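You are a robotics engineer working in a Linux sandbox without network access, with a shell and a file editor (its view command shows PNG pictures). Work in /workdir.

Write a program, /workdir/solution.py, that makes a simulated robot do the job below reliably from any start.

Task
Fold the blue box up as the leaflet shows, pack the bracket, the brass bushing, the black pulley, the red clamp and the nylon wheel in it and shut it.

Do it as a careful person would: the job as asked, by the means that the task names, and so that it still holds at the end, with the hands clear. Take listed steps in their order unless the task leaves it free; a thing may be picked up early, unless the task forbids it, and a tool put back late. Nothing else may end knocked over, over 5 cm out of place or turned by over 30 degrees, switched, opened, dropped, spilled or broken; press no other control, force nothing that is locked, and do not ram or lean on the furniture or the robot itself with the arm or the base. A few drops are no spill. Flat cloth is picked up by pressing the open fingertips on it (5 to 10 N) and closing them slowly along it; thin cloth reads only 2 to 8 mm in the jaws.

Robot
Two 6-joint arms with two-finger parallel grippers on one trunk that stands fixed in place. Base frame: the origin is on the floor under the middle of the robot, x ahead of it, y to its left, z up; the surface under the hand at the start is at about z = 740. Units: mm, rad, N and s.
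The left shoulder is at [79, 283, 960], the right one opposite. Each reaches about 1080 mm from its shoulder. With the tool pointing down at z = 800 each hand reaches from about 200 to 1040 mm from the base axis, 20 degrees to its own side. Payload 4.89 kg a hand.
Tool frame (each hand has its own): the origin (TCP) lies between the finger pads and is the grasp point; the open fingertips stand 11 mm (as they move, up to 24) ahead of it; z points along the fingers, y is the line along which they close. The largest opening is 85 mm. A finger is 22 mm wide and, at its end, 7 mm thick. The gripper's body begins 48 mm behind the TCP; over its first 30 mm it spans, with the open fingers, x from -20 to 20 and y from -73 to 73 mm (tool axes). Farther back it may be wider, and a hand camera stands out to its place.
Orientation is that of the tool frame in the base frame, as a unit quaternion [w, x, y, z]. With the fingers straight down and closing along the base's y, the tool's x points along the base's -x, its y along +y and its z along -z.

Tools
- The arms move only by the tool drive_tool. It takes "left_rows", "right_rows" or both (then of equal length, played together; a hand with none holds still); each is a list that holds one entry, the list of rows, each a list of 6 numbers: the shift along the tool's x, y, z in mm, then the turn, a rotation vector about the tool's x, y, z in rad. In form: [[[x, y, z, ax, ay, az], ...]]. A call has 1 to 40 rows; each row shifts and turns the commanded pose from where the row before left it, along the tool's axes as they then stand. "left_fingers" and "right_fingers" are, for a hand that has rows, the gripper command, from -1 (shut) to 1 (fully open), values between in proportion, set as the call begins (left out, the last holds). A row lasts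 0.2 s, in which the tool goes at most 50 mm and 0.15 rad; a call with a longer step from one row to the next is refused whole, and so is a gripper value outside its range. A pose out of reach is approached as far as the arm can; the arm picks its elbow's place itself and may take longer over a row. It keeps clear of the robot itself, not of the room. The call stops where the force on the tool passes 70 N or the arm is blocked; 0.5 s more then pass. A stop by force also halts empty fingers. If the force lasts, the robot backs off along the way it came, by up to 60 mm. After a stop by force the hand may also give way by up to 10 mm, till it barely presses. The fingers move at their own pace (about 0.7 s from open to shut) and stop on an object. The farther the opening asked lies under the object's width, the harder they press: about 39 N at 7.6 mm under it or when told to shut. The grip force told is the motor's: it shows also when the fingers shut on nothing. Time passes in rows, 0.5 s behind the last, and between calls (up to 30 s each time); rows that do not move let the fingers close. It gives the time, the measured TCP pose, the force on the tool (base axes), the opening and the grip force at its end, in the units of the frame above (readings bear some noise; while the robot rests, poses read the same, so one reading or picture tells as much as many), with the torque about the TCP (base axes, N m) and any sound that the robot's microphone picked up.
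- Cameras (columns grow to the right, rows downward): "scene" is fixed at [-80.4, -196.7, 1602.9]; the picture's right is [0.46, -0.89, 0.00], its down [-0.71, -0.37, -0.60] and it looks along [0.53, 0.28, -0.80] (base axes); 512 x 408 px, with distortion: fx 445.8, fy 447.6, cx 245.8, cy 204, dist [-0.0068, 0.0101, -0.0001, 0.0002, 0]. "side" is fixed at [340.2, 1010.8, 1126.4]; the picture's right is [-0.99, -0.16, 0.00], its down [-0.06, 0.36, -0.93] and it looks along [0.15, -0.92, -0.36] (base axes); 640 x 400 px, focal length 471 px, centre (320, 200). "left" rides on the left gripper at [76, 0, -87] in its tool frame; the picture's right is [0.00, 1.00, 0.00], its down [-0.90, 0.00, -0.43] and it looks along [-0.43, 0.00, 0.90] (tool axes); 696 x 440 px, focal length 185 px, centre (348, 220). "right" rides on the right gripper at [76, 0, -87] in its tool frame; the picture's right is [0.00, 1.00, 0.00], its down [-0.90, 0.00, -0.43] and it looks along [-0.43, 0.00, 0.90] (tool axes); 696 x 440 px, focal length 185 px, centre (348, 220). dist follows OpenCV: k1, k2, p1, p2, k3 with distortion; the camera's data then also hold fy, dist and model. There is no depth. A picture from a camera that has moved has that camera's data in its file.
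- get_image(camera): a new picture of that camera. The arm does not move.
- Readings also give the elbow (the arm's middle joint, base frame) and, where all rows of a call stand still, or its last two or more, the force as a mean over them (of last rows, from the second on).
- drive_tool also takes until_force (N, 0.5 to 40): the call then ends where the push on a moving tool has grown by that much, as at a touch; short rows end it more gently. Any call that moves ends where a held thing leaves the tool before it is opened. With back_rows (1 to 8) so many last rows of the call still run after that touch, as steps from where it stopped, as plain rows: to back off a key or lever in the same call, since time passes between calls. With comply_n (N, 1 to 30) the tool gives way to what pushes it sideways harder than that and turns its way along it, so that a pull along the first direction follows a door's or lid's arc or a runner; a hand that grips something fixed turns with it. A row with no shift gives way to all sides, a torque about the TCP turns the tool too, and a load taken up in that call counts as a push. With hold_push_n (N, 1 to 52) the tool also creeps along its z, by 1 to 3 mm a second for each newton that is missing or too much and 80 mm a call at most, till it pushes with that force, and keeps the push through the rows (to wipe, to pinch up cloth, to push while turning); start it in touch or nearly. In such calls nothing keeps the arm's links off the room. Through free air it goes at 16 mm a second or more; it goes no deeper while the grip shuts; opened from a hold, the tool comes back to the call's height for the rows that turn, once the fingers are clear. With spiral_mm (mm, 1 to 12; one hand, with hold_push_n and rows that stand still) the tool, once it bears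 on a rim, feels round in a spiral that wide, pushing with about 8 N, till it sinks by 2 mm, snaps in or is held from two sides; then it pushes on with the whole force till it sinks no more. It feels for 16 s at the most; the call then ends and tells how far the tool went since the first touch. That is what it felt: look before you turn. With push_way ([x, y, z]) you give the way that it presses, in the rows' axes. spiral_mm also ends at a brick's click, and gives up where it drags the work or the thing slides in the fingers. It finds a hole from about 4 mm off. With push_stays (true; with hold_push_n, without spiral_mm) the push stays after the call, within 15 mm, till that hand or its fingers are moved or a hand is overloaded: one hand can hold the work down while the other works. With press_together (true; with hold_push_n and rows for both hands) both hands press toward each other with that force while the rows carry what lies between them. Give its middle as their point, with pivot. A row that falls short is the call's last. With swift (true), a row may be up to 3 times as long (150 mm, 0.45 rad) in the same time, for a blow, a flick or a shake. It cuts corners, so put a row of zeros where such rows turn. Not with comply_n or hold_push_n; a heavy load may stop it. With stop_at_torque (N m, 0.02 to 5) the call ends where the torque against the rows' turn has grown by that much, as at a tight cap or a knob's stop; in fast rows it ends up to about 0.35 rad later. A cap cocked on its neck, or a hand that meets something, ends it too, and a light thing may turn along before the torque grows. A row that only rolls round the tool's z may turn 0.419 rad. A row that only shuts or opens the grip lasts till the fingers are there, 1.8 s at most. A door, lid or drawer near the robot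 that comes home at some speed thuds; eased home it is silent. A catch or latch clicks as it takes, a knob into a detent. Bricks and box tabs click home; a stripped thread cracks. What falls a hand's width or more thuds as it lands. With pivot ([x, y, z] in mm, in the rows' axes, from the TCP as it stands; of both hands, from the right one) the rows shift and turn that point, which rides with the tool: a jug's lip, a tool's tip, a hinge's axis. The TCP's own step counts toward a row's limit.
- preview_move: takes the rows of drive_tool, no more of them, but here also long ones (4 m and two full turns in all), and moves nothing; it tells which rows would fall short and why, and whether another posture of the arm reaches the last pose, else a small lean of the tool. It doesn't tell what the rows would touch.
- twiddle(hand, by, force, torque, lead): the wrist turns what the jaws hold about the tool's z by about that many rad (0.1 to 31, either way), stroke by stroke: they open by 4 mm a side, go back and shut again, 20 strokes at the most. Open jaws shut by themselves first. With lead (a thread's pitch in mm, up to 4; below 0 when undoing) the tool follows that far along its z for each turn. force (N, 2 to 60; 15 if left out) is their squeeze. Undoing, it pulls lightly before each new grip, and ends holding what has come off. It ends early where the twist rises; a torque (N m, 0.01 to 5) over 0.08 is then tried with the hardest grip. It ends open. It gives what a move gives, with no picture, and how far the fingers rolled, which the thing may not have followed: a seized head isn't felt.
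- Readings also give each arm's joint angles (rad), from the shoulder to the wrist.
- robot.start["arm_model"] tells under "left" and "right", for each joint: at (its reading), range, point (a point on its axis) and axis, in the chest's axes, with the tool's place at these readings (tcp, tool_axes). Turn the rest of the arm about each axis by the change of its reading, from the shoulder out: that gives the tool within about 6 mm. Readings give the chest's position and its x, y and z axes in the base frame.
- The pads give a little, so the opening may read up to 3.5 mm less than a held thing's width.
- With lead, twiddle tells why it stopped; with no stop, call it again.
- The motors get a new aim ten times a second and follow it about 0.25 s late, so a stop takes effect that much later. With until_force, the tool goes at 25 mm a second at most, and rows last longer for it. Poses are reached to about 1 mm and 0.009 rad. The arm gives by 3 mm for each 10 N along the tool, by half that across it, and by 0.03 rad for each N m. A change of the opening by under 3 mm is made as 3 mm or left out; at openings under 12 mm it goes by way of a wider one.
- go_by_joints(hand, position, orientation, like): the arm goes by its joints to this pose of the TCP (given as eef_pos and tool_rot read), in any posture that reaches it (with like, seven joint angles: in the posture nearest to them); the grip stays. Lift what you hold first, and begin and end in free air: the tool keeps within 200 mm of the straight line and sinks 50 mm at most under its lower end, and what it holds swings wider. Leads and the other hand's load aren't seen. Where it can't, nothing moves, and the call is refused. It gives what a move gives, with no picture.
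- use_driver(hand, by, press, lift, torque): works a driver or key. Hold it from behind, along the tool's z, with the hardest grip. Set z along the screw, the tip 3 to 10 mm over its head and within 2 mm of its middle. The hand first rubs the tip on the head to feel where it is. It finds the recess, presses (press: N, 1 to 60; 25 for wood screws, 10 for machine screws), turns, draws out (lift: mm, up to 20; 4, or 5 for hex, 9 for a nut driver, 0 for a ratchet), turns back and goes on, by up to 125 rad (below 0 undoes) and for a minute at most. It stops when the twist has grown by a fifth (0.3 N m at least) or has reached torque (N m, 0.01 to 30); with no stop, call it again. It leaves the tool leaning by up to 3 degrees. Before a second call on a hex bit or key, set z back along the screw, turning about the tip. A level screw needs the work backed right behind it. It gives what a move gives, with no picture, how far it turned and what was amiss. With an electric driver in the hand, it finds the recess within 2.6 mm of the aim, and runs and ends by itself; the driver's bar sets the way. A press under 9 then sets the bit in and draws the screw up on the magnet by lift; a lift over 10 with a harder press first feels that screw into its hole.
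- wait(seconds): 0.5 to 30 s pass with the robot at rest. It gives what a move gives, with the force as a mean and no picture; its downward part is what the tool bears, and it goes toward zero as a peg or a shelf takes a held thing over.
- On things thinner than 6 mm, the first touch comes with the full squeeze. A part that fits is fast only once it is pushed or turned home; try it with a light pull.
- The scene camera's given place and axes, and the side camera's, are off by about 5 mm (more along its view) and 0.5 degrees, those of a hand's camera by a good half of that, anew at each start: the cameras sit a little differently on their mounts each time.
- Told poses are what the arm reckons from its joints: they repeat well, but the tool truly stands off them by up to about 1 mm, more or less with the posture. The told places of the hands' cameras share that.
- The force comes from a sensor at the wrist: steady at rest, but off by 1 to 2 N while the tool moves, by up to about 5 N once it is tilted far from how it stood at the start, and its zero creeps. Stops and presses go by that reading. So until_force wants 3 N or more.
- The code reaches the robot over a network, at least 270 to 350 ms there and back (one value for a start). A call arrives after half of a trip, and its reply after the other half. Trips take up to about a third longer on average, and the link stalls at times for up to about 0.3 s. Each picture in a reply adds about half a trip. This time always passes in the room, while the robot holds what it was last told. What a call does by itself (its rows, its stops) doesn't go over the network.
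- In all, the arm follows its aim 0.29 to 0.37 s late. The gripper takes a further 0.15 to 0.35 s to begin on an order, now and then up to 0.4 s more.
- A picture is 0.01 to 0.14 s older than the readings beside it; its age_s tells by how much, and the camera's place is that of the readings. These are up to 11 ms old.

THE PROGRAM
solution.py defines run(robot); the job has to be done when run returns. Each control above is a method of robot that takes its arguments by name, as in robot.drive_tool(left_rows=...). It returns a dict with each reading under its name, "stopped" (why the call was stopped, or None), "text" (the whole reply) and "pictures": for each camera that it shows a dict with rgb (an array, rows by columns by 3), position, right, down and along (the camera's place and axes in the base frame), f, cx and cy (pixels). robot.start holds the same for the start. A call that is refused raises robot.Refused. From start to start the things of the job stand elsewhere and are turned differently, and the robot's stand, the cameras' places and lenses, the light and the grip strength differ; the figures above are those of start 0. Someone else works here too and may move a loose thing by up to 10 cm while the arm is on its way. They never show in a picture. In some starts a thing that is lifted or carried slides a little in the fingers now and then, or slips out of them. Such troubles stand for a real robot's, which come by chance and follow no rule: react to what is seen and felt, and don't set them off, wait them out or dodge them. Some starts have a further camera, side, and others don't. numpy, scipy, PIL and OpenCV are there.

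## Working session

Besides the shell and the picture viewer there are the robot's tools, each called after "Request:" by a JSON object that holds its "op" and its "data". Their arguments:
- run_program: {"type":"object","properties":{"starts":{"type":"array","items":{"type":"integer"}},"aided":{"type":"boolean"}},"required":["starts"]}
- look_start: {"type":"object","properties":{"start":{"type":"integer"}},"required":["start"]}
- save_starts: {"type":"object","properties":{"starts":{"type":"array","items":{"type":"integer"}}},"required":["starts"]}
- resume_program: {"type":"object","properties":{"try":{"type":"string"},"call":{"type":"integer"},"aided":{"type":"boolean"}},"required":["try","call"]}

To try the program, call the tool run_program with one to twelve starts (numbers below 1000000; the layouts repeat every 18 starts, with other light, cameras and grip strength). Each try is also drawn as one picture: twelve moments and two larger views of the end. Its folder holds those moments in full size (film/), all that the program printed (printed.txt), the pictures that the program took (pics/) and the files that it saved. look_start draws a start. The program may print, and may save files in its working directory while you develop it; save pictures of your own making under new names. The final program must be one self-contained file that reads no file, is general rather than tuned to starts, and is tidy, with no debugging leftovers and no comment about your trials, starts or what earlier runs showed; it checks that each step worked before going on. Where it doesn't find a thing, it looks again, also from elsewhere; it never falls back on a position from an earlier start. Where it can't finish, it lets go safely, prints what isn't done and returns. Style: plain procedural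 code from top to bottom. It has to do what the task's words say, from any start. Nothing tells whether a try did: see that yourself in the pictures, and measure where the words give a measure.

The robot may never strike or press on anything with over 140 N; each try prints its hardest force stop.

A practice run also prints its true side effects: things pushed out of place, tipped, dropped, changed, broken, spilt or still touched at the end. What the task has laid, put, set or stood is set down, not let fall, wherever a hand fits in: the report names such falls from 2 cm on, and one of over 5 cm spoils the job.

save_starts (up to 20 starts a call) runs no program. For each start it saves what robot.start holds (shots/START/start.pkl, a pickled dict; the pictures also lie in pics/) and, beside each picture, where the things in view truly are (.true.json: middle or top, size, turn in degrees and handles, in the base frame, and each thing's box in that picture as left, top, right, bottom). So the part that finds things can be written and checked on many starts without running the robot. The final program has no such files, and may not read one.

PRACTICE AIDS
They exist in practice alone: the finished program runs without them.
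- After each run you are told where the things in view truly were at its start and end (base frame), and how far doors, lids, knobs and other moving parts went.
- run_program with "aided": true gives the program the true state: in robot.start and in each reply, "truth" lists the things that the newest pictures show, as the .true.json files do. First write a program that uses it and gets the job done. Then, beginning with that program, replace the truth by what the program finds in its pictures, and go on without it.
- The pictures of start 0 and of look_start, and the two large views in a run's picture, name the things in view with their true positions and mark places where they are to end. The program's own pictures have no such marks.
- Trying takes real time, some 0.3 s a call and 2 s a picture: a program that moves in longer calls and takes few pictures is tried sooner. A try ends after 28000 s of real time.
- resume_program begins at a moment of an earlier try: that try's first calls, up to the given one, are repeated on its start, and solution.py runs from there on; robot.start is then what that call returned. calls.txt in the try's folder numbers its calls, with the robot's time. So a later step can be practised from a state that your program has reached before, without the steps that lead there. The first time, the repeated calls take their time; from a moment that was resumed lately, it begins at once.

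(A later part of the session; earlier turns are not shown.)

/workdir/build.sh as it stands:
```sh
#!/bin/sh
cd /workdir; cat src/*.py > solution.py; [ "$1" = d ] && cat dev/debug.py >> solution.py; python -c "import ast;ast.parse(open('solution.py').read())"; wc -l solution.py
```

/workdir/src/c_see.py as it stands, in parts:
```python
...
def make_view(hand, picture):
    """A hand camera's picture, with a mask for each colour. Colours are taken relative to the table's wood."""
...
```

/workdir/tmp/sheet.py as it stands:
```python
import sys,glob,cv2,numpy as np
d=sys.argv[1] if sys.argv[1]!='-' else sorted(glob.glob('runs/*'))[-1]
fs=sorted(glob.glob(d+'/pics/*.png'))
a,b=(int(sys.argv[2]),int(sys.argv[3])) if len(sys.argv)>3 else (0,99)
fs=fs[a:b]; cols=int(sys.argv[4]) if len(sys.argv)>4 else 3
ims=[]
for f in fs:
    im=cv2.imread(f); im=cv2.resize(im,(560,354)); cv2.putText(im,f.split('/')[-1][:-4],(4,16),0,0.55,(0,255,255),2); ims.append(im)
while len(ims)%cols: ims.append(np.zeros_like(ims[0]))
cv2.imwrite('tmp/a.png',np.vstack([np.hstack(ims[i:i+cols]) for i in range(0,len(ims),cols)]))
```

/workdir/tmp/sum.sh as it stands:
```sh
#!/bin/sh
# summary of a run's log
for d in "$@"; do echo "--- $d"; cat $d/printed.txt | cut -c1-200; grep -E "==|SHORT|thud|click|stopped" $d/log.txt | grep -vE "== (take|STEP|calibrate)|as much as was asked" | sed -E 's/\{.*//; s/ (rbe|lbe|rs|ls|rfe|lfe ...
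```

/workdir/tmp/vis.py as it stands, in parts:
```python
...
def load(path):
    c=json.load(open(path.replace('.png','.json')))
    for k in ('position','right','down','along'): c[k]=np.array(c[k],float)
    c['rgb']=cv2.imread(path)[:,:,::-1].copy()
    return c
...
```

Request:
{"op": "run_program", "data": {"starts": [2,3,5,7], "aided": true}}

```text
start 2: the program ran to its end; ended at 1035 s after 393 calls; force stops 0; side effects: none; picture: runs/053_start2/film.png
truly, at the start (base frame, mm): blue box middle [562.0, 257.0, 741.0], turned 16.0 degrees; bracket middle [367.0, -13.0, 749.0], turned -135.0 degrees; blue box inside top [562.0, 259.0, 743.0], turned 16.0 degrees; brass bushing middle [552.0, 17.0, 750.0], turned -160.0 degrees; black pulley middle [515.0, -70.0, 749.0], turned 67.0 degrees; red clamp middle [673.0, -111.0, 749.0], turned -5.0 degrees; nylon wheel middle [594.0, -85.0, 750.0], turned 49.0 degrees; blue box back wall middle [531.0, 364.0, 741.0], turned to -0.0 degrees (shut 90.0, open 0.0); blue box right side middle [674.0, 290.0, 741.0], turned to 0.0 degrees (shut 90.0, open 0.0); blue box right back ear middle [643.0, 396.0, 741.0], turned to 0.0 degrees (shut 90.0, open 0.0); blue box lid middle [502.0, 466.0, 741.0], turned to 0.0 degrees (shut 90.0, open 0.0); blue box front wall middle [593.0, 150.0, 741.0], turned to -0.0 degrees (shut 90.0, open 0.0); blue box left back ear middle [420.0, 331.0, 741.0], turned to 0.0 degrees (shut 90.0, open 0.0); blue box left side middle [451.0, 225.0, 741.0], turned to 0.0 degrees (shut 90.0, open 0.0); blue box right lid wing middle [603.0, 499.0, 741.0], turned to 0.0 degrees (shut 90.0, open 0.0); blue box right front ear middle [705.0, 182.0, 741.0], turned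 to -0.0 degrees (shut 90.0, open 0.0)
truly, at the end (base frame, mm): blue box middle [579.0, 114.0, 741.0], turned 10.0 degrees; bracket middle [572.0, 151.0, 752.0], turned -169.0 degrees; blue box inside top [579.0, 116.0, 743.0], turned 10.0 degrees; brass bushing middle [516.0, 140.0, 753.0], turned -159.0 degrees; black pulley middle [549.0, 84.0, 752.0], turned 67.0 degrees; red clamp middle [627.0, 160.0, 752.0], turned 11.0 degrees; nylon wheel middle [620.0, 96.0, 753.0], turned 50.0 degrees; green work shirt middle [635.0, -494.0, 781.0], its own corners (two of the hem, then the upper outer ends) [[499.0, -450.0, 742.0], [635.0, -476.0, 741.0], [549.0, -571.0, 743.0], [565.0, -415.0, 741.0]], the middle of its top edge [774.0, -503.0, 749.0], 13% lying open; black thumb nut middle [570.0, 678.0, 754.0], turned -90.0 degrees; bronze half nut middle [618.0, 678.0, 761.0], turned -90.0 degrees; black thumb nut middle [570.0, 738.0, 754.0], turned -90.0 degrees; bronze half nut middle [618.0, 738.0, 761.0], turned -90.0 degrees; blue box back wall middle [564.0, 201.0, 766.0], turned to 87.9 degrees (shut 90.0, open 0.0); blue box left back ear middle [502.0, 183.0, 766.0], turned to 93.2 degrees (shut 90.0, open 0.0); brass thumb nut middle [570.0, 798.0, 754.0], turned -90.0 degrees
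truly, parts that move: blue box back wall turns from 90 (shut) to 0 (open) degrees: -0 at the start, -0 to 90.6 on the way, 87.9 at the end; blue box right side turns from 90 (shut) to 0 (open) degrees: 0 at the start, 0 to 145 on the way, 89.8 at the end; blue box right back ear turns from 90 (shut) to 0 (open) degrees: 0 at the start, -24.6 to 160.9 on the way, 92.7 at the end; blue box lid turns from 90 (shut) to 0 (open) degrees: 0 at the start, -2.3 to 92.8 on the way, 92.8 at the end; blue box front wall turns from 90 (shut) to 0 (open) degrees: -0 at the start, -0.1 to 91.5 on the way, 89.4 at the end; blue box left back ear turns from 90 (shut) to 0 (open) degrees: 0 at the start, -23.2 to 163.1 on the way, 93.2 at the end; blue box left side turns from 90 (shut) to 0 (open) degrees: 0 at the start, 0 to 144.4 on the way, 89.8 at the end; blue box right lid wing turns from 90 (shut) to 0 (open) degrees: 0 at the start, 0 to 160.1 on the way, 94.7 at the end
While measuring the cameras: stopped in row 8 (right hand): the held thing left the tool; the commanded pose is now the measured one
The box is folded, packed and shut.

start 3: the program ran to its end; ended at 924 s after 344 calls; force stops 0; side effects: none; picture: runs/053_start3/film.png
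truly, at the start (base frame, mm): blue box middle [536.0, 132.0, 741.0], turned -12.0 degrees; bracket middle [490.0, -230.0, 749.0], turned -62.0 degrees; blue box inside top [536.0, 134.0, 743.0], turned -12.0 degrees; brass bushing middle [616.0, -291.0, 750.0], turned -84.0 degrees; black pulley middle [579.0, -208.0, 749.0], turned 100.0 degrees; red clamp middle [415.0, -160.0, 749.0], turned 107.0 degrees; nylon wheel middle [361.0, -27.0, 750.0], turned 13.0 degrees; blue box back wall middle [559.0, 241.0, 741.0], turned to -0.0 degrees (shut 90.0, open 0.0); box leaflet middle [800.0, 172.0, 873.0], turned -96.0 degrees; blue box right side middle [650.0, 108.0, 741.0], turned to 0.0 degrees (shut 90.0, open 0.0); blue box right back ear middle [672.0, 216.0, 741.0], turned to 0.0 degrees (shut 90.0, open 0.0); blue box left side middle [422.0, 156.0, 741.0], turned to 0.0 degrees (shut 90.0, open 0.0); blue box left back ear middle [445.0, 265.0, 741.0], turned to 0.0 degrees (shut 90.0, open 0.0); blue box front wall middle [513.0, 23.0, 741.0], turned to -0.0 degrees (shut 90.0, open 0.0); blue box lid middle [581.0, 345.0, 741.0], turned to 0.0 degrees (shut 90.0, open 0.0); blue box right front ear middle [626.0, -2.0, 741.0], turned to -0.0 degrees (shut 90.0, open 0.0)
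truly, at the end (base frame, mm): blue box middle [497.0, 111.0, 741.0], turned -10.0 degrees; bracket middle [504.0, 147.0, 752.0], turned -10.0 degrees; blue box inside top [497.0, 113.0, 743.0], turned -10.0 degrees; brass bushing middle [447.0, 157.0, 753.0], turned -78.0 degrees; black pulley middle [458.0, 94.0, 752.0], turned 99.0 degrees; red clamp middle [557.0, 137.0, 752.0], turned 169.0 degrees; nylon wheel middle [527.0, 83.0, 753.0], turned 12.0 degrees; black thumb nut middle [570.0, 578.0, 754.0], turned -90.0 degrees; green work shirt middle [635.0, -594.0, 781.0], its own corners (two of the hem, then the upper outer ends) [[499.0, -550.0, 742.0], [635.0, -576.0, 741.0], [549.0, -670.0, 743.0], [565.0, -515.0, 741.0]], the middle of its top edge [774.0, -603.0, 749.0], 13% lying open; bronze half nut middle [618.0, 578.0, 761.0], turned -90.0 degrees; black thumb nut middle [570.0, 638.0, 754.0], turned -90.0 degrees; bronze half nut middle [618.0, 638.0, 761.0], turned -90.0 degrees; brass thumb nut middle [570.0, 698.0, 754.0], turned -90.0 degrees; wing lock screw middle [618.0, 698.0, 766.0], turned -90.0 degrees; short lead screw middle [668.0, 668.0, 763.0], turned 180.0 degrees; long lead screw middle [714.0, 668.0, 763.0], turned 180.0 degrees
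truly, parts that move: blue box back wall turns from 90 (shut) to 0 (open) degrees: -0 at the start, -0.1 to 90.6 on the way, 87.5 at the end; blue box right side turns from 90 (shut) to 0 (open) degrees: 0 at the start, 0 to 145.8 on the way, 89.9 at the end; blue box right back ear turns from 90 (shut) to 0 (open) degrees: 0 at the start, -26.8 to 161.7 on the way, 89.4 at the end; blue box left side turns from 90 (shut) to 0 (open) degrees: 0 at the start, 0 to 145.5 on the way, 89.9 at the end; blue box left back ear turns from 90 (shut) to 0 (open) degrees: 0 at the start, -26.1 to 161.4 on the way, 89.4 at the end; blue box front wall turns from 90 (shut) to 0 (open) degrees: -0 at the start, -0.1 to 91.5 on the way, 89.4 at the end; blue box lid turns from 90 (shut) to 0 (open) degrees: 0 at the start, -1.3 to 92.9 on the way, 92.9 at the end; blue box right front ear turns from 90 (shut) to 0 (open) degrees: -0 at the start, -26.8 to 155.7 on the way, 89.6 at the end
The box is folded, packed and shut.

start 5: the program ran to its end; ended at 991 s after 381 calls; force stops 0; side effects: none; picture: runs/053_start5/film.png
truly, at the start (base frame, mm): blue box middle [419.0, 66.0, 741.0], turned -21.0 degrees; bracket middle [596.0, -117.0, 749.0], turned -3.0 degrees; blue box inside top [420.0, 68.0, 743.0], turned -21.0 degrees; brass bushing middle [340.0, -178.0, 750.0], turned 9.0 degrees; black pulley middle [590.0, -31.0, 749.0], turned 64.0 degrees; red clamp middle [502.0, -207.0, 749.0], turned 112.0 degrees; nylon wheel middle [509.0, -341.0, 750.0], turned 2.0 degrees; blue box right back ear middle [567.0, 128.0, 741.0], turned to 0.0 degrees (shut 90.0, open 0.0); box leaflet middle [790.0, 138.0, 873.0], turned -100.0 degrees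; blue box right side middle [528.0, 24.0, 741.0], turned to 0.0 degrees (shut 90.0, open 0.0); blue box back wall middle [459.0, 170.0, 741.0], turned to -0.0 degrees (shut 90.0, open 0.0); blue box right lid wing middle [598.0, 234.0, 741.0], turned to 0.0 degrees (shut 90.0, open 0.0); blue box lid middle [498.0, 269.0, 741.0], turned to 0.0 degrees (shut 90.0, open 0.0); blue box right front ear middle [487.0, -81.0, 741.0], turned to -0.0 degrees (shut 90.0, open 0.0); blue box left back ear middle [351.0, 211.0, 741.0], turned to 0.0 degrees (shut 90.0, open 0.0); blue box front wall middle [379.0, -38.0, 741.0], turned to -0.0 degrees (shut 90.0, open 0.0)
truly, at the end (base frame, mm): blue box middle [424.0, 67.0, 741.0], turned -26.0 degrees; bracket middle [440.0, 99.0, 752.0], turned -26.0 degrees; blue box inside top [425.0, 69.0, 743.0], turned -26.0 degrees; brass bushing middle [390.0, 124.0, 753.0], turned 13.0 degrees; black pulley middle [381.0, 60.0, 752.0], turned 67.0 degrees; red clamp middle [490.0, 75.0, 752.0], turned 153.0 degrees; nylon wheel middle [446.0, 28.0, 753.0], turned 6.0 degrees; black thumb nut middle [520.0, 528.0, 754.0], turned -90.0 degrees; bronze half nut middle [568.0, 528.0, 761.0], turned -90.0 degrees; black thumb nut middle [520.0, 588.0, 754.0], turned -90.0 degrees; bronze half nut middle [568.0, 588.0, 761.0], turned -90.0 degrees; green work shirt middle [585.0, -644.0, 781.0], its own corners (two of the hem, then the upper outer ends) [[449.0, -600.0, 742.0], [585.0, -626.0, 741.0], [499.0, -721.0, 743.0], [515.0, -565.0, 741.0]], the middle of its top edge [724.0, -653.0, 749.0], 13% lying open; wing lock screw middle [568.0, 648.0, 766.0], turned -90.0 degrees; brass thumb nut middle [520.0, 648.0, 754.0], turned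 -90.0 degrees; short lead screw middle [618.0, 618.0, 763.0], turned 180.0 degrees; long lead screw middle [664.0, 618.0, 763.0], turned 180.0 degrees
truly, parts that move: blue box right back ear turns from 90 (shut) to 0 (open) degrees: 0 at the start, -23.7 to 162.2 on the way, 92.7 at the end; blue box right side turns from 90 (shut) to 0 (open) degrees: 0 at the start, 0 to 144.6 on the way, 89.8 at the end; blue box back wall turns from 90 (shut) to 0 (open) degrees: -0 at the start, -0.1 to 90.6 on the way, 87.8 at the end; blue box right lid wing turns from 90 (shut) to 0 (open) degrees: 0 at the start, 0 to 159.7 on the way, 94.4 at the end; blue box lid turns from 90 (shut) to 0 (open) degrees: 0 at the start, -1.6 to 92.5 on the way, 92.5 at the end; blue box right front ear turns from 90 (shut) to 0 (open) degrees: -0 at the start, -23.7 to 148.7 on the way, 89.6 at the end; blue box left back ear turns from 90 (shut) to 0 (open) degrees: 0 at the start, -26.2 to 162.3 on the way, 92.5 at the end; blue box front wall turns from 90 (shut) to 0 (open) degrees: -0 at the start, -0 to 90.6 on the way, 89.4 at the end
While locking the front wall: the inner wall is caught on an ear
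The box is folded, packed and shut.

start 7: the program ran to its end; ended at 1007 s after 366 calls; force stops 0; side effects: none; picture: runs/053_start7/film.png
truly, at the start (base frame, mm): blue box middle [488.0, 173.0, 741.0], turned 0.0 degrees; bracket middle [604.0, -251.0, 749.0], turned -141.0 degrees; blue box inside top [488.0, 175.0, 743.0], turned 0.0 degrees; brass bushing middle [520.0, -115.0, 750.0], turned -24.0 degrees; black pulley middle [683.0, 27.0, 749.0], turned -100.0 degrees; red clamp middle [420.0, -113.0, 749.0], turned -100.0 degrees; nylon wheel middle [623.0, -101.0, 750.0], turned -8.0 degrees; blue box right back ear middle [604.0, 284.0, 741.0], turned to 0.0 degrees (shut 90.0, open 0.0); box leaflet middle [837.0, 302.0, 873.0], turned -86.0 degrees; blue box right side middle [604.0, 173.0, 741.0], turned to 0.0 degrees (shut 90.0, open 0.0); blue box right lid wing middle [594.0, 394.0, 741.0], turned to 0.0 degrees (shut 90.0, open 0.0); blue box back wall middle [488.0, 285.0, 741.0], turned to -0.0 degrees (shut 90.0, open 0.0); blue box lid middle [488.0, 391.0, 741.0], turned to 0.0 degrees (shut 90.0, open 0.0); blue box right front ear middle [603.0, 61.0, 741.0], turned to -0.0 degrees (shut 90.0, open 0.0); blue box left back ear middle [372.0, 284.0, 741.0], turned to 0.0 degrees (shut 90.0, open 0.0); blue box lid flap middle [489.0, 492.0, 741.0], turned to 0.0 degrees (shut 90.0, open 0.0)
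truly, at the end (base frame, mm): blue box middle [539.0, 136.0, 741.0], turned 1.0 degrees; bracket middle [604.0, -251.0, 749.0], turned -141.0 degrees; blue box inside top [539.0, 137.0, 743.0], turned 1.0 degrees; brass bushing middle [479.0, 168.0, 753.0], turned -20.0 degrees; black pulley middle [713.0, -9.0, 749.0], turned -102.0 degrees; red clamp middle [420.0, -113.0, 749.0], turned -100.0 degrees; nylon wheel middle [623.0, -101.0, 750.0], turned -8.0 degrees; blue box lid flap middle [535.0, 406.0, 865.0], turned to 65.4 degrees (shut 90.0, open 0.0); blue box left lid wing middle [450.0, 329.0, 824.0], turned to 92.3 degrees (shut 90.0, open 0.0); blue box lid middle [536.0, 336.0, 806.0], turned to -1.0 degrees (shut 90.0, open 0.0); blue box right lid wing middle [622.0, 331.0, 824.0], turned to 94.1 degrees (shut 90.0, open 0.0); green work shirt middle [685.0, -544.0, 781.0], its own corners (two of the hem, then the upper outer ends) [[549.0, -500.0, 742.0], [685.0, -526.0, 741.0], [599.0, -621.0, 743.0], [615.0, -465.0, 741.0]], the middle of its top edge [824.0, -553.0, 749.0], 13% lying open; black thumb nut middle [620.0, 628.0, 754.0], turned -90.0 degrees; bronze half nut middle [668.0, 628.0, 761.0], turned -90.0 degrees; black thumb nut middle [620.0, 688.0, 754.0], turned -90.0 degrees; bronze half nut middle [668.0, 688.0, 761.0], turned -90.0 degrees
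truly, parts that move: blue box right back ear turns from 90 (shut) to 0 (open) degrees: 0 at the start, -26 to 159.2 on the way, 91 at the end; blue box right side turns from 90 (shut) to 0 (open) degrees: 0 at the start, 0 to 145.5 on the way, 89.9 at the end; blue box right lid wing turns from 90 (shut) to 0 (open) degrees: 0 at the start, 0 to 159 on the way, 94.1 at the end; blue box back wall turns from 90 (shut) to 0 (open) degrees: -0 at the start, -0 to 36.6 on the way, 30.1 at the end; blue box lid turns from 90 (shut) to 0 (open) degrees: 0 at the start, -1.2 to 10.4 on the way, -1 at the end; blue box right front ear turns from 90 (shut) to 0 (open) degrees: -0 at the start, -26.1 to 149.6 on the way, 89.6 at the end; blue box left back ear turns from 90 (shut) to 0 (open) degrees: 0 at the start, -20 to 163.7 on the way, 94.1 at the end; blue box lid flap turns from 90 (shut) to 0 (open) degrees: 0 at the start, -1 to 125.9 on the way, 65.4 at the end
While measuring the cameras: something lies in the way of the fingers
While packing the brass bushing: the brass bushing is not seen in the box
While packing the brass bushing: the brass bushing is not seen in the box
While packing the brass bushing: the brass bushing is not where it was
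While packing the brass bushing: the brass bushing is not seen in the box
Not done: packing the brass bushing, packing the black pulley, packing the nylon wheel, packing the red clamp, packing the bracket, shutting the lid
```

```bash
cd /workdir; tmp/sum.sh runs/053_start2 runs/053_start3 runs/053_start5;  echo; head -45 runs/053_start7/log.txt | tail -26 | cut -c1-200
```

```text
--- runs/053_start2
While measuring the cameras: stopped in row 8 (right hand): the held thing left the tool; the commanded pose is now the measured one
The box is folded, packed and shut.
== survey [562.4 258.4 743.9  16.1] err [0.4 1.4 0.1] true  
#36 81s make_room>put_aside R [-229.6 -294.2   13.7] F [-0.3  0.9  0.8] w 0.0 stopped in row 8 (right hand): the held thing left the tool; the command
== survey [562.4 258.3 743.9  16.1] err [0.4 1.3 0.1] true  
== slide_box goal [560.  128.  743.9  12. ] [563.5 125.1 740.1  12.2] err [-2.5  0.1  0.2] true 
== left side [85.0] [569.8 125.4 740.1  12. ] err [-0.2  1.4 -0. ] true lbe=-10 ls=86
== right side [85.0] [570.4 124.5 740.1  12.5] err [-0.6  0.5  0.5] true rbe=-11 lbe=-10 rs=86 ls=86 rfe=-11
== right front ear left front ear [95.0, 95.0] [571.8 125.5 740.1  11.6] err [-0.2 -0.5 -0.4] true rbe=-11 lbe=-10 rs=86 ls=86 lfe=84
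== front wall [90.0] [572.7 129.  740.1  11.2] err [-0.3  0.   0.2] true rbe=-11 lbe=-10 wt=79 iw=100
#186 497s lock_front_wall>press R [  0.6 -82.5  52.9] F [-2.4 -0.3  7.2] w 0.0  click, click 
== front wall left side right side [88.0, 90.0, 92.0] [572.8 129.2 740.1  11.2] err [-0.2  0.2  0.2] true rbe=-11 lbe=-10 wt=90 iw=89
== right back ear left back ear [103.0, 98.0] [573.5 129.1 740.1  11.1] err [-0.5  0.1  0.1] true rbe=94 lbe=94 wt=90 iw=89
== back wall [0.0] [573.7 128.3 740.1  11.1] err [-0.3 -0.7  0.1] true rbe=94 lbe=94 wt=90 iw=89
== back wall [35.0] [573.6 129.1 740.1  11. ] err [-0.4  0.1  0. ] true bw=37 rbe=94 lbe=94 wt=89 iw=90
== back wall left wing [-32.0, 95.0] [575.1 126.1 740.1  11. ] err [  3.1 -13.9  -0. ] true bw=32 rbe=93 lbe=94 wt=89 iw=90
== back wall right wing [-28.0, 97.0] [575.8 122.9 740.1  10.9] err [  0.8 -14.1  -0.1] true bw=32 rbe=93 lbe=93 rlw=95 wt=89 iw=90
== back wall flap [-29.0, 64.0] [576.5 121.  740.1  11.1] err [  1.5 -14.    0.1] true bw=32 rbe=93 lbe=93 rlw=95 wt=89 iw=90
== back wall [31.0] [577.7 119.9 740.1  11.2] err [-0.3 -1.1  0.2] true bw=33 rbe=93 lbe=93 rlw=95 wt=89 iw=90
== [] [577.8 119.8 740.1  11.2] err [-0.2 -1.2  0.2] true bw=33 rbe=93 lbe=93 rlw=95 llw=92 wt=89 iw=90 lf=65
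== lid_angle 92.0 [580.7 112.2 740.1  10.4] err [ 1.7 -1.8  0.4] true bw=33 rbe=93 l=93 lbe=93 rlw=95 llw=92 wt=89 iw=90 lf=87
--- runs/053_start3
The box is folded, packed and shut.
== survey [536.2 132.6 736.6 -12. ] err [0.2 0.6 0. ] true  
== slide_box goal [488.  120.  736.6  -9. ] [490.6 120.3 739.8  -9.6] err [2.6 0.3 0.4] true 
== left side [86.0] [491.7 119.9 739.8  -9.8] err [0.7 0.9 0.2] true lbe=-12 ls=87
== right side [87.0] [491.6 120.8 739.8  -9.4] err [ 0.6  0.8 -0.4] true lbe=-12 rbe=-12 rs=87 rfe=-12 ls=86
== right front ear left front ear [102.0, 99.0] [492.8 122.9 739.8 -10.1] err [-0.2 -0.1 -0.1] true lbe=-11 rbe=-12 rs=87 lfe=82 ls=87
== front wall [90.0] [495.4 122.6 739.8 -10.4] err [ 0.4  0.6 -0.4] true lbe=-11 rbe=-12 wt=79 iw=100
#144 401s lock_front_wall>press R [  0.7 -82.   52.7] F [-1.8 -0.9  8.8] w 0.0  click, click 
== front wall left side right side [89.0, 91.0, 91.0] [495.  122.6 739.8 -10.4] err [ 0.   0.6 -0.4] true lbe=-11 rbe=-12 wt=90 iw=89
== right back ear left back ear [94.0, 101.0] [495.3 121.9 739.8 -10.6] err [-0.7 -0.1 -0.6] true lbe=93 rbe=93 wt=90 iw=89
== back wall [0.0] [494.4 121.6 739.8 -10.6] err [-1.6 -0.4 -0.6] true lbe=93 rbe=93 wt=90 iw=89
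== back wall [36.0] [494.6 120.4 739.8 -10.5] err [-1.4 -0.6 -0.5] true bw=36 lbe=93 rbe=93 wt=89 iw=90
== back wall left wing [-30.0, 97.0] [494.8 117.9 739.8 -10.6] err [ -3.2 -13.1   0.4] true bw=31 lbe=93 rbe=93 wt=89 iw=90
== back wall right wing [-30.0, 97.0] [495.1 114.7 739.8 -10.3] err [ -3.9 -13.3  -0.3] true bw=31 lbe=92 rlw=96 rbe=93 wt=89 iw=90
== back wall flap [28.0, 66.0] [496.  114.8 739.8 -10. ] err [-1.   0.8  0. ] true llw=94 lf=65 bw=30 lbe=92 rlw=96 rbe=93 wt=89 iw=90
== [] [495.6 113.9 739.8 -10. ] err [-1.4 -0.1  0. ] true llw=94 lf=65 bw=30 lbe=92 rlw=96 rbe=93 wt=89 iw=90
== lid_angle 92.0 [496.7 108.7 739.8 -10.3] err [-0.3 -2.3 -0.3] true l=93 llw=94 lf=87 bw=30 rlw=95 wt=89 iw=90
--- runs/053_start5
While locking the front wall: the inner wall is caught on an ear
The box is folded, packed and shut.
== survey [418.8  65.4 737.7 -21.1] err [-0.2 -0.6 -0.1] true  
== slide_box goal [420.   80.  737.7 -27. ] [422.7  81.8 740.  -27. ] err [ 0.7 -1.2  0. ] true 
== left side [86.0] [424.4  81.7 740.  -27. ] err [-0.6 -0.3  0. ] true lbe=-12 ls=87
== right side [85.0] [423.9  82.5 740.  -26.6] err [-0.1 -0.5  0.4] true rbe=-10 rs=86 rfe=-10 lbe=-12 ls=86
== right front ear left front ear [94.0, 96.0] [425.5  83.3 740.  -26.9] err [-0.5 -0.7  0.1] true rbe=-10 rs=86 rfe=85 lbe=-12 ls=87 lfe=85
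== survey [426.7  85.6 740.  -27.3] err [-1.3  0.6 -0.3] true rbe=-10 rs=86 rfe=85 fw=46 wt=50 iw=4 lbe=-12 ls=87 lfe=85 
== front wall [89.0] [429.2  83.8 740.  -27.3] err [-0.8 -0.2 -0.3] true rbe=-10 wt=79 iw=100 lbe=-12
#172 464s lock_front_wall>press R [ -0.5 -82.4  52.6] F [-0.3 -0.9  8.1] w 0.0  click, click 
== front wall left side right side [89.0, 91.0, 92.0] [429.5  83.8 740.  -27.3] err [-0.5 -0.2 -0.3] true rbe=-10 wt=90 iw=89 lbe=-12
== right back ear left back ear [103.0, 99.0] [429.5  83.6 740.  -27.2] err [-0.5 -0.4 -0.2] true rbe=94 wt=90 iw=89 lbe=93
== back wall [0.0] [428.9  83.  740.  -27.3] err [-1.1 -1.  -0.3] true rbe=94 wt=90 iw=89 lbe=93
== back wall [35.0] [428.3  80.9 740.  -27.4] err [-1.7 -1.1 -0.4] true bw=36 rbe=94 wt=89 iw=90 lbe=93
== back wall left wing [-31.0, 98.0] [429.4  78.7 740.  -27.2] err [ -6.6 -13.3  -0.2] true bw=32 rbe=93 wt=89 iw=90 lbe=93
== back wall right wing [-31.0, 98.0] [429.1  76.2 740.  -26.8] err [ -6.9 -12.8   0.2] true rlw=94 bw=31 rbe=93 wt=89 iw=90 lbe=93
== back wall flap [-31.0, 66.0] [428.6  74.9 740.  -26.7] err [ -6.4 -13.1   0.3] true rlw=94 bw=31 rbe=93 wt=89 iw=90 lbe=93
== back wall [31.0] [427.5  74.  740.  -26.7] err [-1.5 -1.   0.3] true rlw=94 bw=32 rbe=93 wt=88 iw=91 lbe=93
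== [] [427.5  73.8 740.  -26.7] err [-1.5 -1.2  0.3] true lf=66 rlw=94 llw=95 bw=32 rbe=93 wt=88 iw=91 lbe=93
== lid_angle 93.0 [423.   63.9 740.  -26.5] err [-1.  -3.1 -0.5] true lf=87 l=92 rlw=94 llw=95 bw=32 rbe=93 wt=88 iw=91 lbe=92

#19 50s make_room>put_aside>take>look R [ 196.6 -147.8   70.2] F [ 0.2 -0.   0.1] w 85.2   
#20 PIC right make_room>put_aside>take>look
#21 53s make_room>put_aside>take R [ 201.4 -147.2   32.9] F [-0.3  0.1  0.2] w 62.0   
#22 55s make_room>put_aside>take>descend R [ 201.3 -145.9    8.1] F [ 0.1  0.1 -0.2] w 62.5   
#23 58s make_room>put_aside>take R [ 202.2 -145.9    8.1] F [ 0.4 -2.7  8.2] w 43.2   
#24 59s make_room>put_aside>take R [ 201.1 -145.1   32.5] F [-0.  -0.3 -0.5] w 43.2   
== take right black pulley [688.5  27.5   0. ]
#25 61s make_room>put_aside R [ 232.8 -181.    12.4] F [-0.3  0.  -0.1] w 43.2   
#26 63s make_room>put_aside>set_down R [ 233.1 -181.     8.1] F [0.  0.3 0.7] w 43.2 stopped in row 4 (right hand): the force on the tool changed by as much as was asked; the commanded pose now lies o
#27 65s make_room>put_aside>set_down R [ 233.1 -181.    10.1] F [0.3 0.4 0. ] w 55.2   
#28 67s make_room>put_aside>set_down>rise R [ 232.8 -181.2  104.3] F [ 0.5  0.1 -0.1] w 55.2   
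#29 68s make_room>slide_box>park>rise R [ 233.2 -180.6  163.4] F [-0.1  0.2 -0.4] w 55.2   
#30 72s make_room>slide_box>park R [  -5.7 -673.2  326. ] F [ 0.2  0.3 -0.1] w 55.2   
#31 75s make_room>slide_box L [-10.4 260.3  35.6] F [-0.3 -0.7  0.7] w 0.0   
#32 77s make_room>slide_box>descend L [-10.1 260.3  12.6] F [-0.3 -0.9  2.6] w 0.0   
#33 80s make_room>slide_box>press L [-10.1 260.3  12.2] F [-2.  -0.9  9.9] w 0.0   
#34 84s make_room>slide_box R [  -1.6 -115.8   35.7] F [0.2 0.4 0.8] w 0.0   
#35 87s make_room>slide_box>descend R [  -0.3 -114.9   10.1] F [0.2 0.4 0.9] w 0.0 stopped in row 7 (right hand): the force on the tool changed by as much as was asked; the commanded pose now lies on 
== slide_box goal [524. 144. 733.   0.] [486.9 173.  733.    0. ] err [-1.1  0.   0. ] true 
#36 89s withdraw>rise R [   0.2 -114.8  200.1] F [ 0.6 -0.1 -0.7] w 0.0   
#37 91s withdraw>rise L [ 40.2 260.3 199.3] F [-0.1 -0.9  0.3] w 0.0   
#38 95s withdraw>park R [  -7.2 -672.8  323.8] F [0.1 0.8 0.2] w 0.0   
#39 97s withdraw>park L [ -6.8 327.4 322.4] F [ 0.1 -0.6  0.3] w 0.0   
#40 100s survey>look_round>look L [ 46.8 181.  296. ] F [-0.4  0.2  0.5] w 85.2   
#41 PIC left survey>look_round>look
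#42 105s survey>look_round>look L [180.3  27.1 295.8] F [ 0.7 -0.9  0.3] w 85.2   
```

```bash
cd /workdir; awk '/== STEP 11/{p=1} p' runs/053_start7/log.txt | head -20 | cut -c1-170; ls runs/053_start7/pics | grep png | tail -42 | tr '\n' ' '; python tmp/sheet.py runs/053_start7 -36 -32 2
```

```text
== STEP 11 packing the brass bushing after call 268
#269 775s pack>take>park L [-54.5 364.5 328.6] F [-0.1 -0.4  0.2] w 85.2   
#270 779s pack>take>look R [ -23.1 -252.7   72.9] F [ 0.6  1.4 -0.3] w 84.8   
#271 PIC right pack>take>look
#272 782s pack>take R [ -20.1 -252.2   33. ] F [0.5 0.7 0.3] w 50.0   
#273 784s pack>take>descend R [ -19.9 -252.1    8.2] F [ 0.7  0.9 -0.2] w 50.0   
#274 786s pack>take R [ -19.9 -252.2    5.1] F [ 0.2  0.5 -0.2] w 22.0   
#275 788s pack>take R [ -19.9 -252.2   32.7] F [ 0.5  0.8 -0.9] w 22.0   
== take right brass bushing [ 521. -117.    0.]
#276 792s pack R [-56.5  35.9  68.3] F [ 0.1  0.5 -0.6] w 22.0   
#277 794s pack R [-56.1  35.4  32. ] F [ 0.6  0.9 -0.8] w 22.0   
#278 796s pack>set_down R [-55.9  35.8   8.4] F [0.7 1.1 0.2] w 22.0 stopped in row 9 (right hand): the force on the tool changed by as much as was asked; the commanded p
#279 798s pack>set_down R [-55.9  35.8   9.4] F [ 0.6  0.8 -0.1] w 34.5   
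#280 800s pack>set_down>rise R [-56.1  35.8 100.4] F [ 0.4  0.7 -0.5] w 34.5   
#281 802s pack>look R [-56.2  35.6 117.4] F [ 0.6  0.8 -0.1] w 85.2   
#282 PIC right pack>look
#283 805s pack>look R [ 56.1  -0.3 203.7] F [ 0.1  0.9 -0.5] w 85.2   
#284 PIC right pack>look
#285 807s withdraw>rise R [ 56.   -0.3 213.2] F [ 1.   1.  -0.6] w 85.2   
#286 812s withdraw>park R [ -67.8 -633.4  330.4] F [ 0.6  1.5 -0.4] w 85.2   
103_right.png 105_right.png 108_right.png 130_left.png 150_left.png 174_right.png 206_right.png 213_right.png 234_left.png 237_right.png 258_right.png 278_left.png 297_left.png 316_left.png 319_right.png 331_right.png 333_right.png 337_left.png 339_left.png 341_left.png 344_right.png 346_right.png 348_right.png 352_right.png 363_right.png 365_right.png 369_left.png 372_left.png 374_left.png 377_right.png 379_right.png 381_right.png 384_right.png 388_left.png 391_left.png 393_left.png 396_right.png 398_right.png 400_right.png 403_right.png 415_right.png 417_right.png 
```

```bash
cd /workdir; grep -E "roll_front" runs/053_start5/log.txt | sed 's/lock_front_wall>roll_front_wall/roll/' | cut -c1-120 | head -34;  for s in 2 3 7; do grep -E "roll_front_wall R" runs/053_start$s/log.txt | sed 's/lock_front_wall>roll_front_wall/roll/' | cut -c1-120 | sed -n 5,9p; echo; done; sed -n 19,42p runs/053_start2/log.txt | cut -c1-150
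```

```text
#116 311s roll>hold>park R [ 313.2 -495.1  329.3] F [-0.3  0.3 -0.1] w 84.8   
#117 316s roll>hold L [ 0.1 64.4 32.9] F [ 0.6 -2.4  0.5] w 0.0   
#118 318s roll>hold>descend L [ 0.1 64.6  9.7] F [ 0.1 -2.   0.1] w 0.0   
#119 320s roll>hold>press L [ 0.1 64.8  7.6] F [-6.7 -6.2 38.6] w 0.0   
#120 324s roll>find_table R [  -0.9 -209.7   30.7] F [ 0.  -0.2  0.4] w 84.8   
#121 327s roll>find_table>descend R [  -0.9 -209.2    3.3] F [ 0.3 -0.1  0.6] w 84.8   
#122 329s roll>find_table>press R [  -0.5 -208.9    0.1] F [0.6 0.6 5.5] w 85.5   
#123 332s roll R [  -0.6 -191.2   34. ] F [  0.1 -10.7   2.8] w 85.3   
#124 334s roll R [  -0.6 -206.6    1.2] F [-0.2  0.1  0.2] w 84.8   
#125 337s roll R [  -0.6 -162.6   70.8] F [-0.3 -4.1  1.5] w 85.3   
#126 339s roll R [ -0.5 -98.6  73.4] F [ 1.7 -2.6  2. ] w 85.3   
#127 342s roll R [ -0.8 -72.6  62.4] F [ 1.7 -1.4  2.7] w 85.3   
#128 344s roll R [ -0.9 -78.4  62.5] F [-0.3 -0.6  2.9] w 85.3   
#129 346s roll R [ -0.8 -72.4  53.8] F [-0.3 -0.4  5.5] w 85.3   
#130 348s roll R [ -1.4 -44.2  47.4] F [ 1.1 -1.1  3.6] w 85.3 stopped in row 10 (right hand): the force on the tool cha
#149 402s roll>hold L [-0.9 64.9 31.7] F [ 0.6 -1.4  0.6] w 0.0   
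#150 404s roll>hold>descend L [-0.2 64.9 11.3] F [ 0.2 -1.1  0.7] w 0.0   
#151 406s roll>hold>press L [ 0.3 65.2  7.6] F [-7.6 -6.1 41.9] w 0.0   
#152 411s roll R [   1.  -173.3   27.7] F [0.  0.4 0.6] w 84.8   
#153 415s roll R [  0.2 -96.6  72.6] F [ 0.6 -0.5  0.7] w 84.8   
#154 418s roll R [ -0.  -71.1  61.9] F [ 0.7 -0.5  2.5] w 85.3   
#155 420s roll R [ -0.3 -77.4  61.8] F [ 0.9 -0.5  2.1] w 85.3   
#156 421s roll R [  0.1 -71.2  53.1] F [ 0.9 -0.4  3.8] w 85.3   
#157 425s roll R [  0.  -44.9  24.8] F [-0.2  1.8  5.9] w 85.3   
#158 427s roll>press L [ 1.  65.8  7.4] F [-7.3 -4.9 50.3] w 0.0   
#159 430s roll R [  0.1 -46.2   6.1] F [-0.6  3.3  2.3] w 85.3   
#160 433s roll>press R [ -0.2 -51.9   7.2] F [-0.2 14.2 -1.3] w 85.3   
#161 435s roll>press R [ -0.2 -55.3   7.8] F [ 1.4 15.4 -0.2] w 85.3   
#162 437s roll>press R [ -0.1 -59.9   7.9] F [ 1.6 17.3  0.9] w 85.3   
#163 440s roll>press R [  0.1 -66.    7.7] F [ 0.2 15.7  0.9] w 85.3   
#164 442s roll>press R [  0.2 -69.9   7.8] F [ 1.1 29.  -3.2] w 85.3   
#165 445s roll R [  0.5 -51.8  96.1] F [ 0.3 -0.1 -0.3] w 84.8   
#166 446s roll>inspect>rise R [ -0.2 -38.9 142.2] F [ 0.4 -0.1  0.4] w 84.8   
#167 448s roll>inspect>park>rise L [  0.6 152.7 144.5] F [ 0.4 -1.6 -0.2] w 0.0   
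#168 449s roll R [  0.6 -72.2  62.5] F [-0.  -5.   4.6] w 85.2   
#169 451s roll R [  0.5 -75.9  64.2] F [0.7 0.9 6.4] w 85.6   
#170 453s roll R [  0.5 -70.6  54.3] F [0.2 0.8 8.2] w 85.6   
#171 456s roll R [  0.5 -45.4  23.9] F [-0.5  1.6  5.9] w 85.6   
#173 462s roll R [ -0.4 -45.4   5.9] F [1.4 3.6 2. ] w 85.2   

#127 356s roll R [  0.5 -73.1  62. ] F [-1.2 -5.   4.2] w 85.3   
#128 358s roll R [  0.6 -76.4  63.4] F [-1.4  0.3  5.4] w 85.5   
#129 360s roll R [  0.3 -71.3  54.1] F [0.6 0.7 7. ] w 85.5   
#130 363s roll R [  0.1 -45.8  24. ] F [-0.1  2.5  5.5] w 85.5   
#132 369s roll R [ -0.2 -46.3   6. ] F [-1.3  2.3  1.5] w 85.3   

#151 426s roll R [  0.5 -73.7  62. ] F [-0.6 -6.   3.8] w 85.2   
#152 428s roll R [  0.9 -76.9  63.8] F [-0.7  1.2  6. ] w 85.5   
#153 430s roll R [  1.  -71.5  54.6] F [-0.2 -0.6  6.3] w 85.5   
#154 433s roll R [  1.  -45.3  24. ] F [0.5 2.3 5.2] w 85.5   
#156 439s roll R [  0.9 -46.8   6.6] F [0.9 3.4 1.5] w 85.2   

== survey [562.4 258.4 743.9  16.1] err [0.4 1.4 0.1] true  {'red clamp': array([ 673.5, -111. ,   -2. ]), 'brass bushing': array([552. ,  17.5,   0. 
#19 49s make_room>put_aside>take>look R [-137.1 -302.4   71.1] F [-0.2  0.2  0.4] w 85.2   
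#20 PIC right make_room>put_aside>take>look
#21 51s make_room>put_aside>take R [-138.5 -303.3   33.7] F [-0.1  0.3  0.5] w 62.0   
#22 54s make_room>put_aside>take>descend R [-138.6 -303.5    8.8] F [-0.2 -0.2  0. ] w 62.0   
#23 56s make_room>put_aside>take R [-138.6 -303.6    5.3] F [-0.1 -0.4  0. ] w 42.8   
#24 58s make_room>put_aside>take R [-138.7 -303.3   32.9] F [-0.2  0.2 -0.8] w 42.8   
== take right black pulley [513.5 -71.    0. ]
#25 59s make_room>put_aside R [-178.  -347.2   13.3] F [-0.5 -0.1 -0.3] w 42.8   
#26 61s make_room>put_aside>set_down R [-177.6 -347.1    5.5] F [0.3 0.  0.4] w 42.8 stopped in row 5 (right hand): the force on the tool changed by a
#27 63s make_room>put_aside>set_down R [-177.7 -347.1    7.7] F [-0.2  0.2  0.3] w 55.6   
#28 65s make_room>put_aside>set_down>rise R [-177.6 -347.2  104. ] F [ 0.2  0.1 -0.6] w 55.6   
#29 67s make_room>put_aside>take>rise R [-177.9 -347.   164.5] F [-0.1 -0.1 -0.4] w 55.6   
#30 69s make_room>put_aside>take>look R [ -77.1 -229.7   73.2] F [-0.3  0.5  0.3] w 85.2   
#31 PIC right make_room>put_aside>take>look
#32 72s make_room>put_aside>take R [ -77.8 -228.9   33.3] F [-0.2  0.3 -0.3] w 50.4   
#33 74s make_room>put_aside>take>descend R [ -77.9 -229.4    8.1] F [ 0.   0.1 -0.6] w 50.4   
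#34 77s make_room>put_aside>take R [ -77.8 -229.3    5.2] F [-0.1  0.3 -0.3] w 24.0   
#35 78s make_room>put_aside>take R [ -78.1 -229.4   33.1] F [-0.4  0.4 -1. ] w 24.0   
== take right brass bushing [551.5  16.5   0. ]
#36 81s make_room>put_aside R [-229.6 -294.2   13.7] F [-0.3  0.9  0.8] w 0.0 stopped in row 8 (right hand): the held thing left the tool; the command
#37 83s withdraw>set_down R [-229.5 -294.2   13.5] F [0.4 0.9 0.4] w 12.0   
#38 85s withdraw>set_down>rise R [-229.6 -294.1  100.1] F [-0.1  0.3 -0.6] w 12.0   
#39 86s withdraw>rise R [-229.7 -294.6  199.8] F [-0.7  0.7 -0.5] w 12.0   
```

```bash
cd /workdir; ./build.sh; cat > tmp/t13.py <<'EOF'
import json, pickle, cv2, numpy as np, sys, time
sys.path.insert(0, '/workdir'); import solution as S
def pic(f):
    d = json.load(open(f + '.json')); d['rgb'] = cv2.imread(f + '.png')[..., ::-1]; return d
out = []
for f in sys.argv[2:]:
    p = pic(f); v = S.make_view('right', p)
    im = p['rgb'][..., ::-1].copy(); m = im.copy(); m[v.masks[sys.argv[1]]] = (255, 0, 255); m[v.masks['wood']] = (0, 255, 0)
    out.append(np.hstack([im, m]))
cv2.imwrite('tmp/a.png', np.vstack(out))
EOF
python tmp/t13.py 'brass bushing' runs/053_start7/pics/331_right runs/053_start7/pics/333_right
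```

```text
1252 solution.py
```

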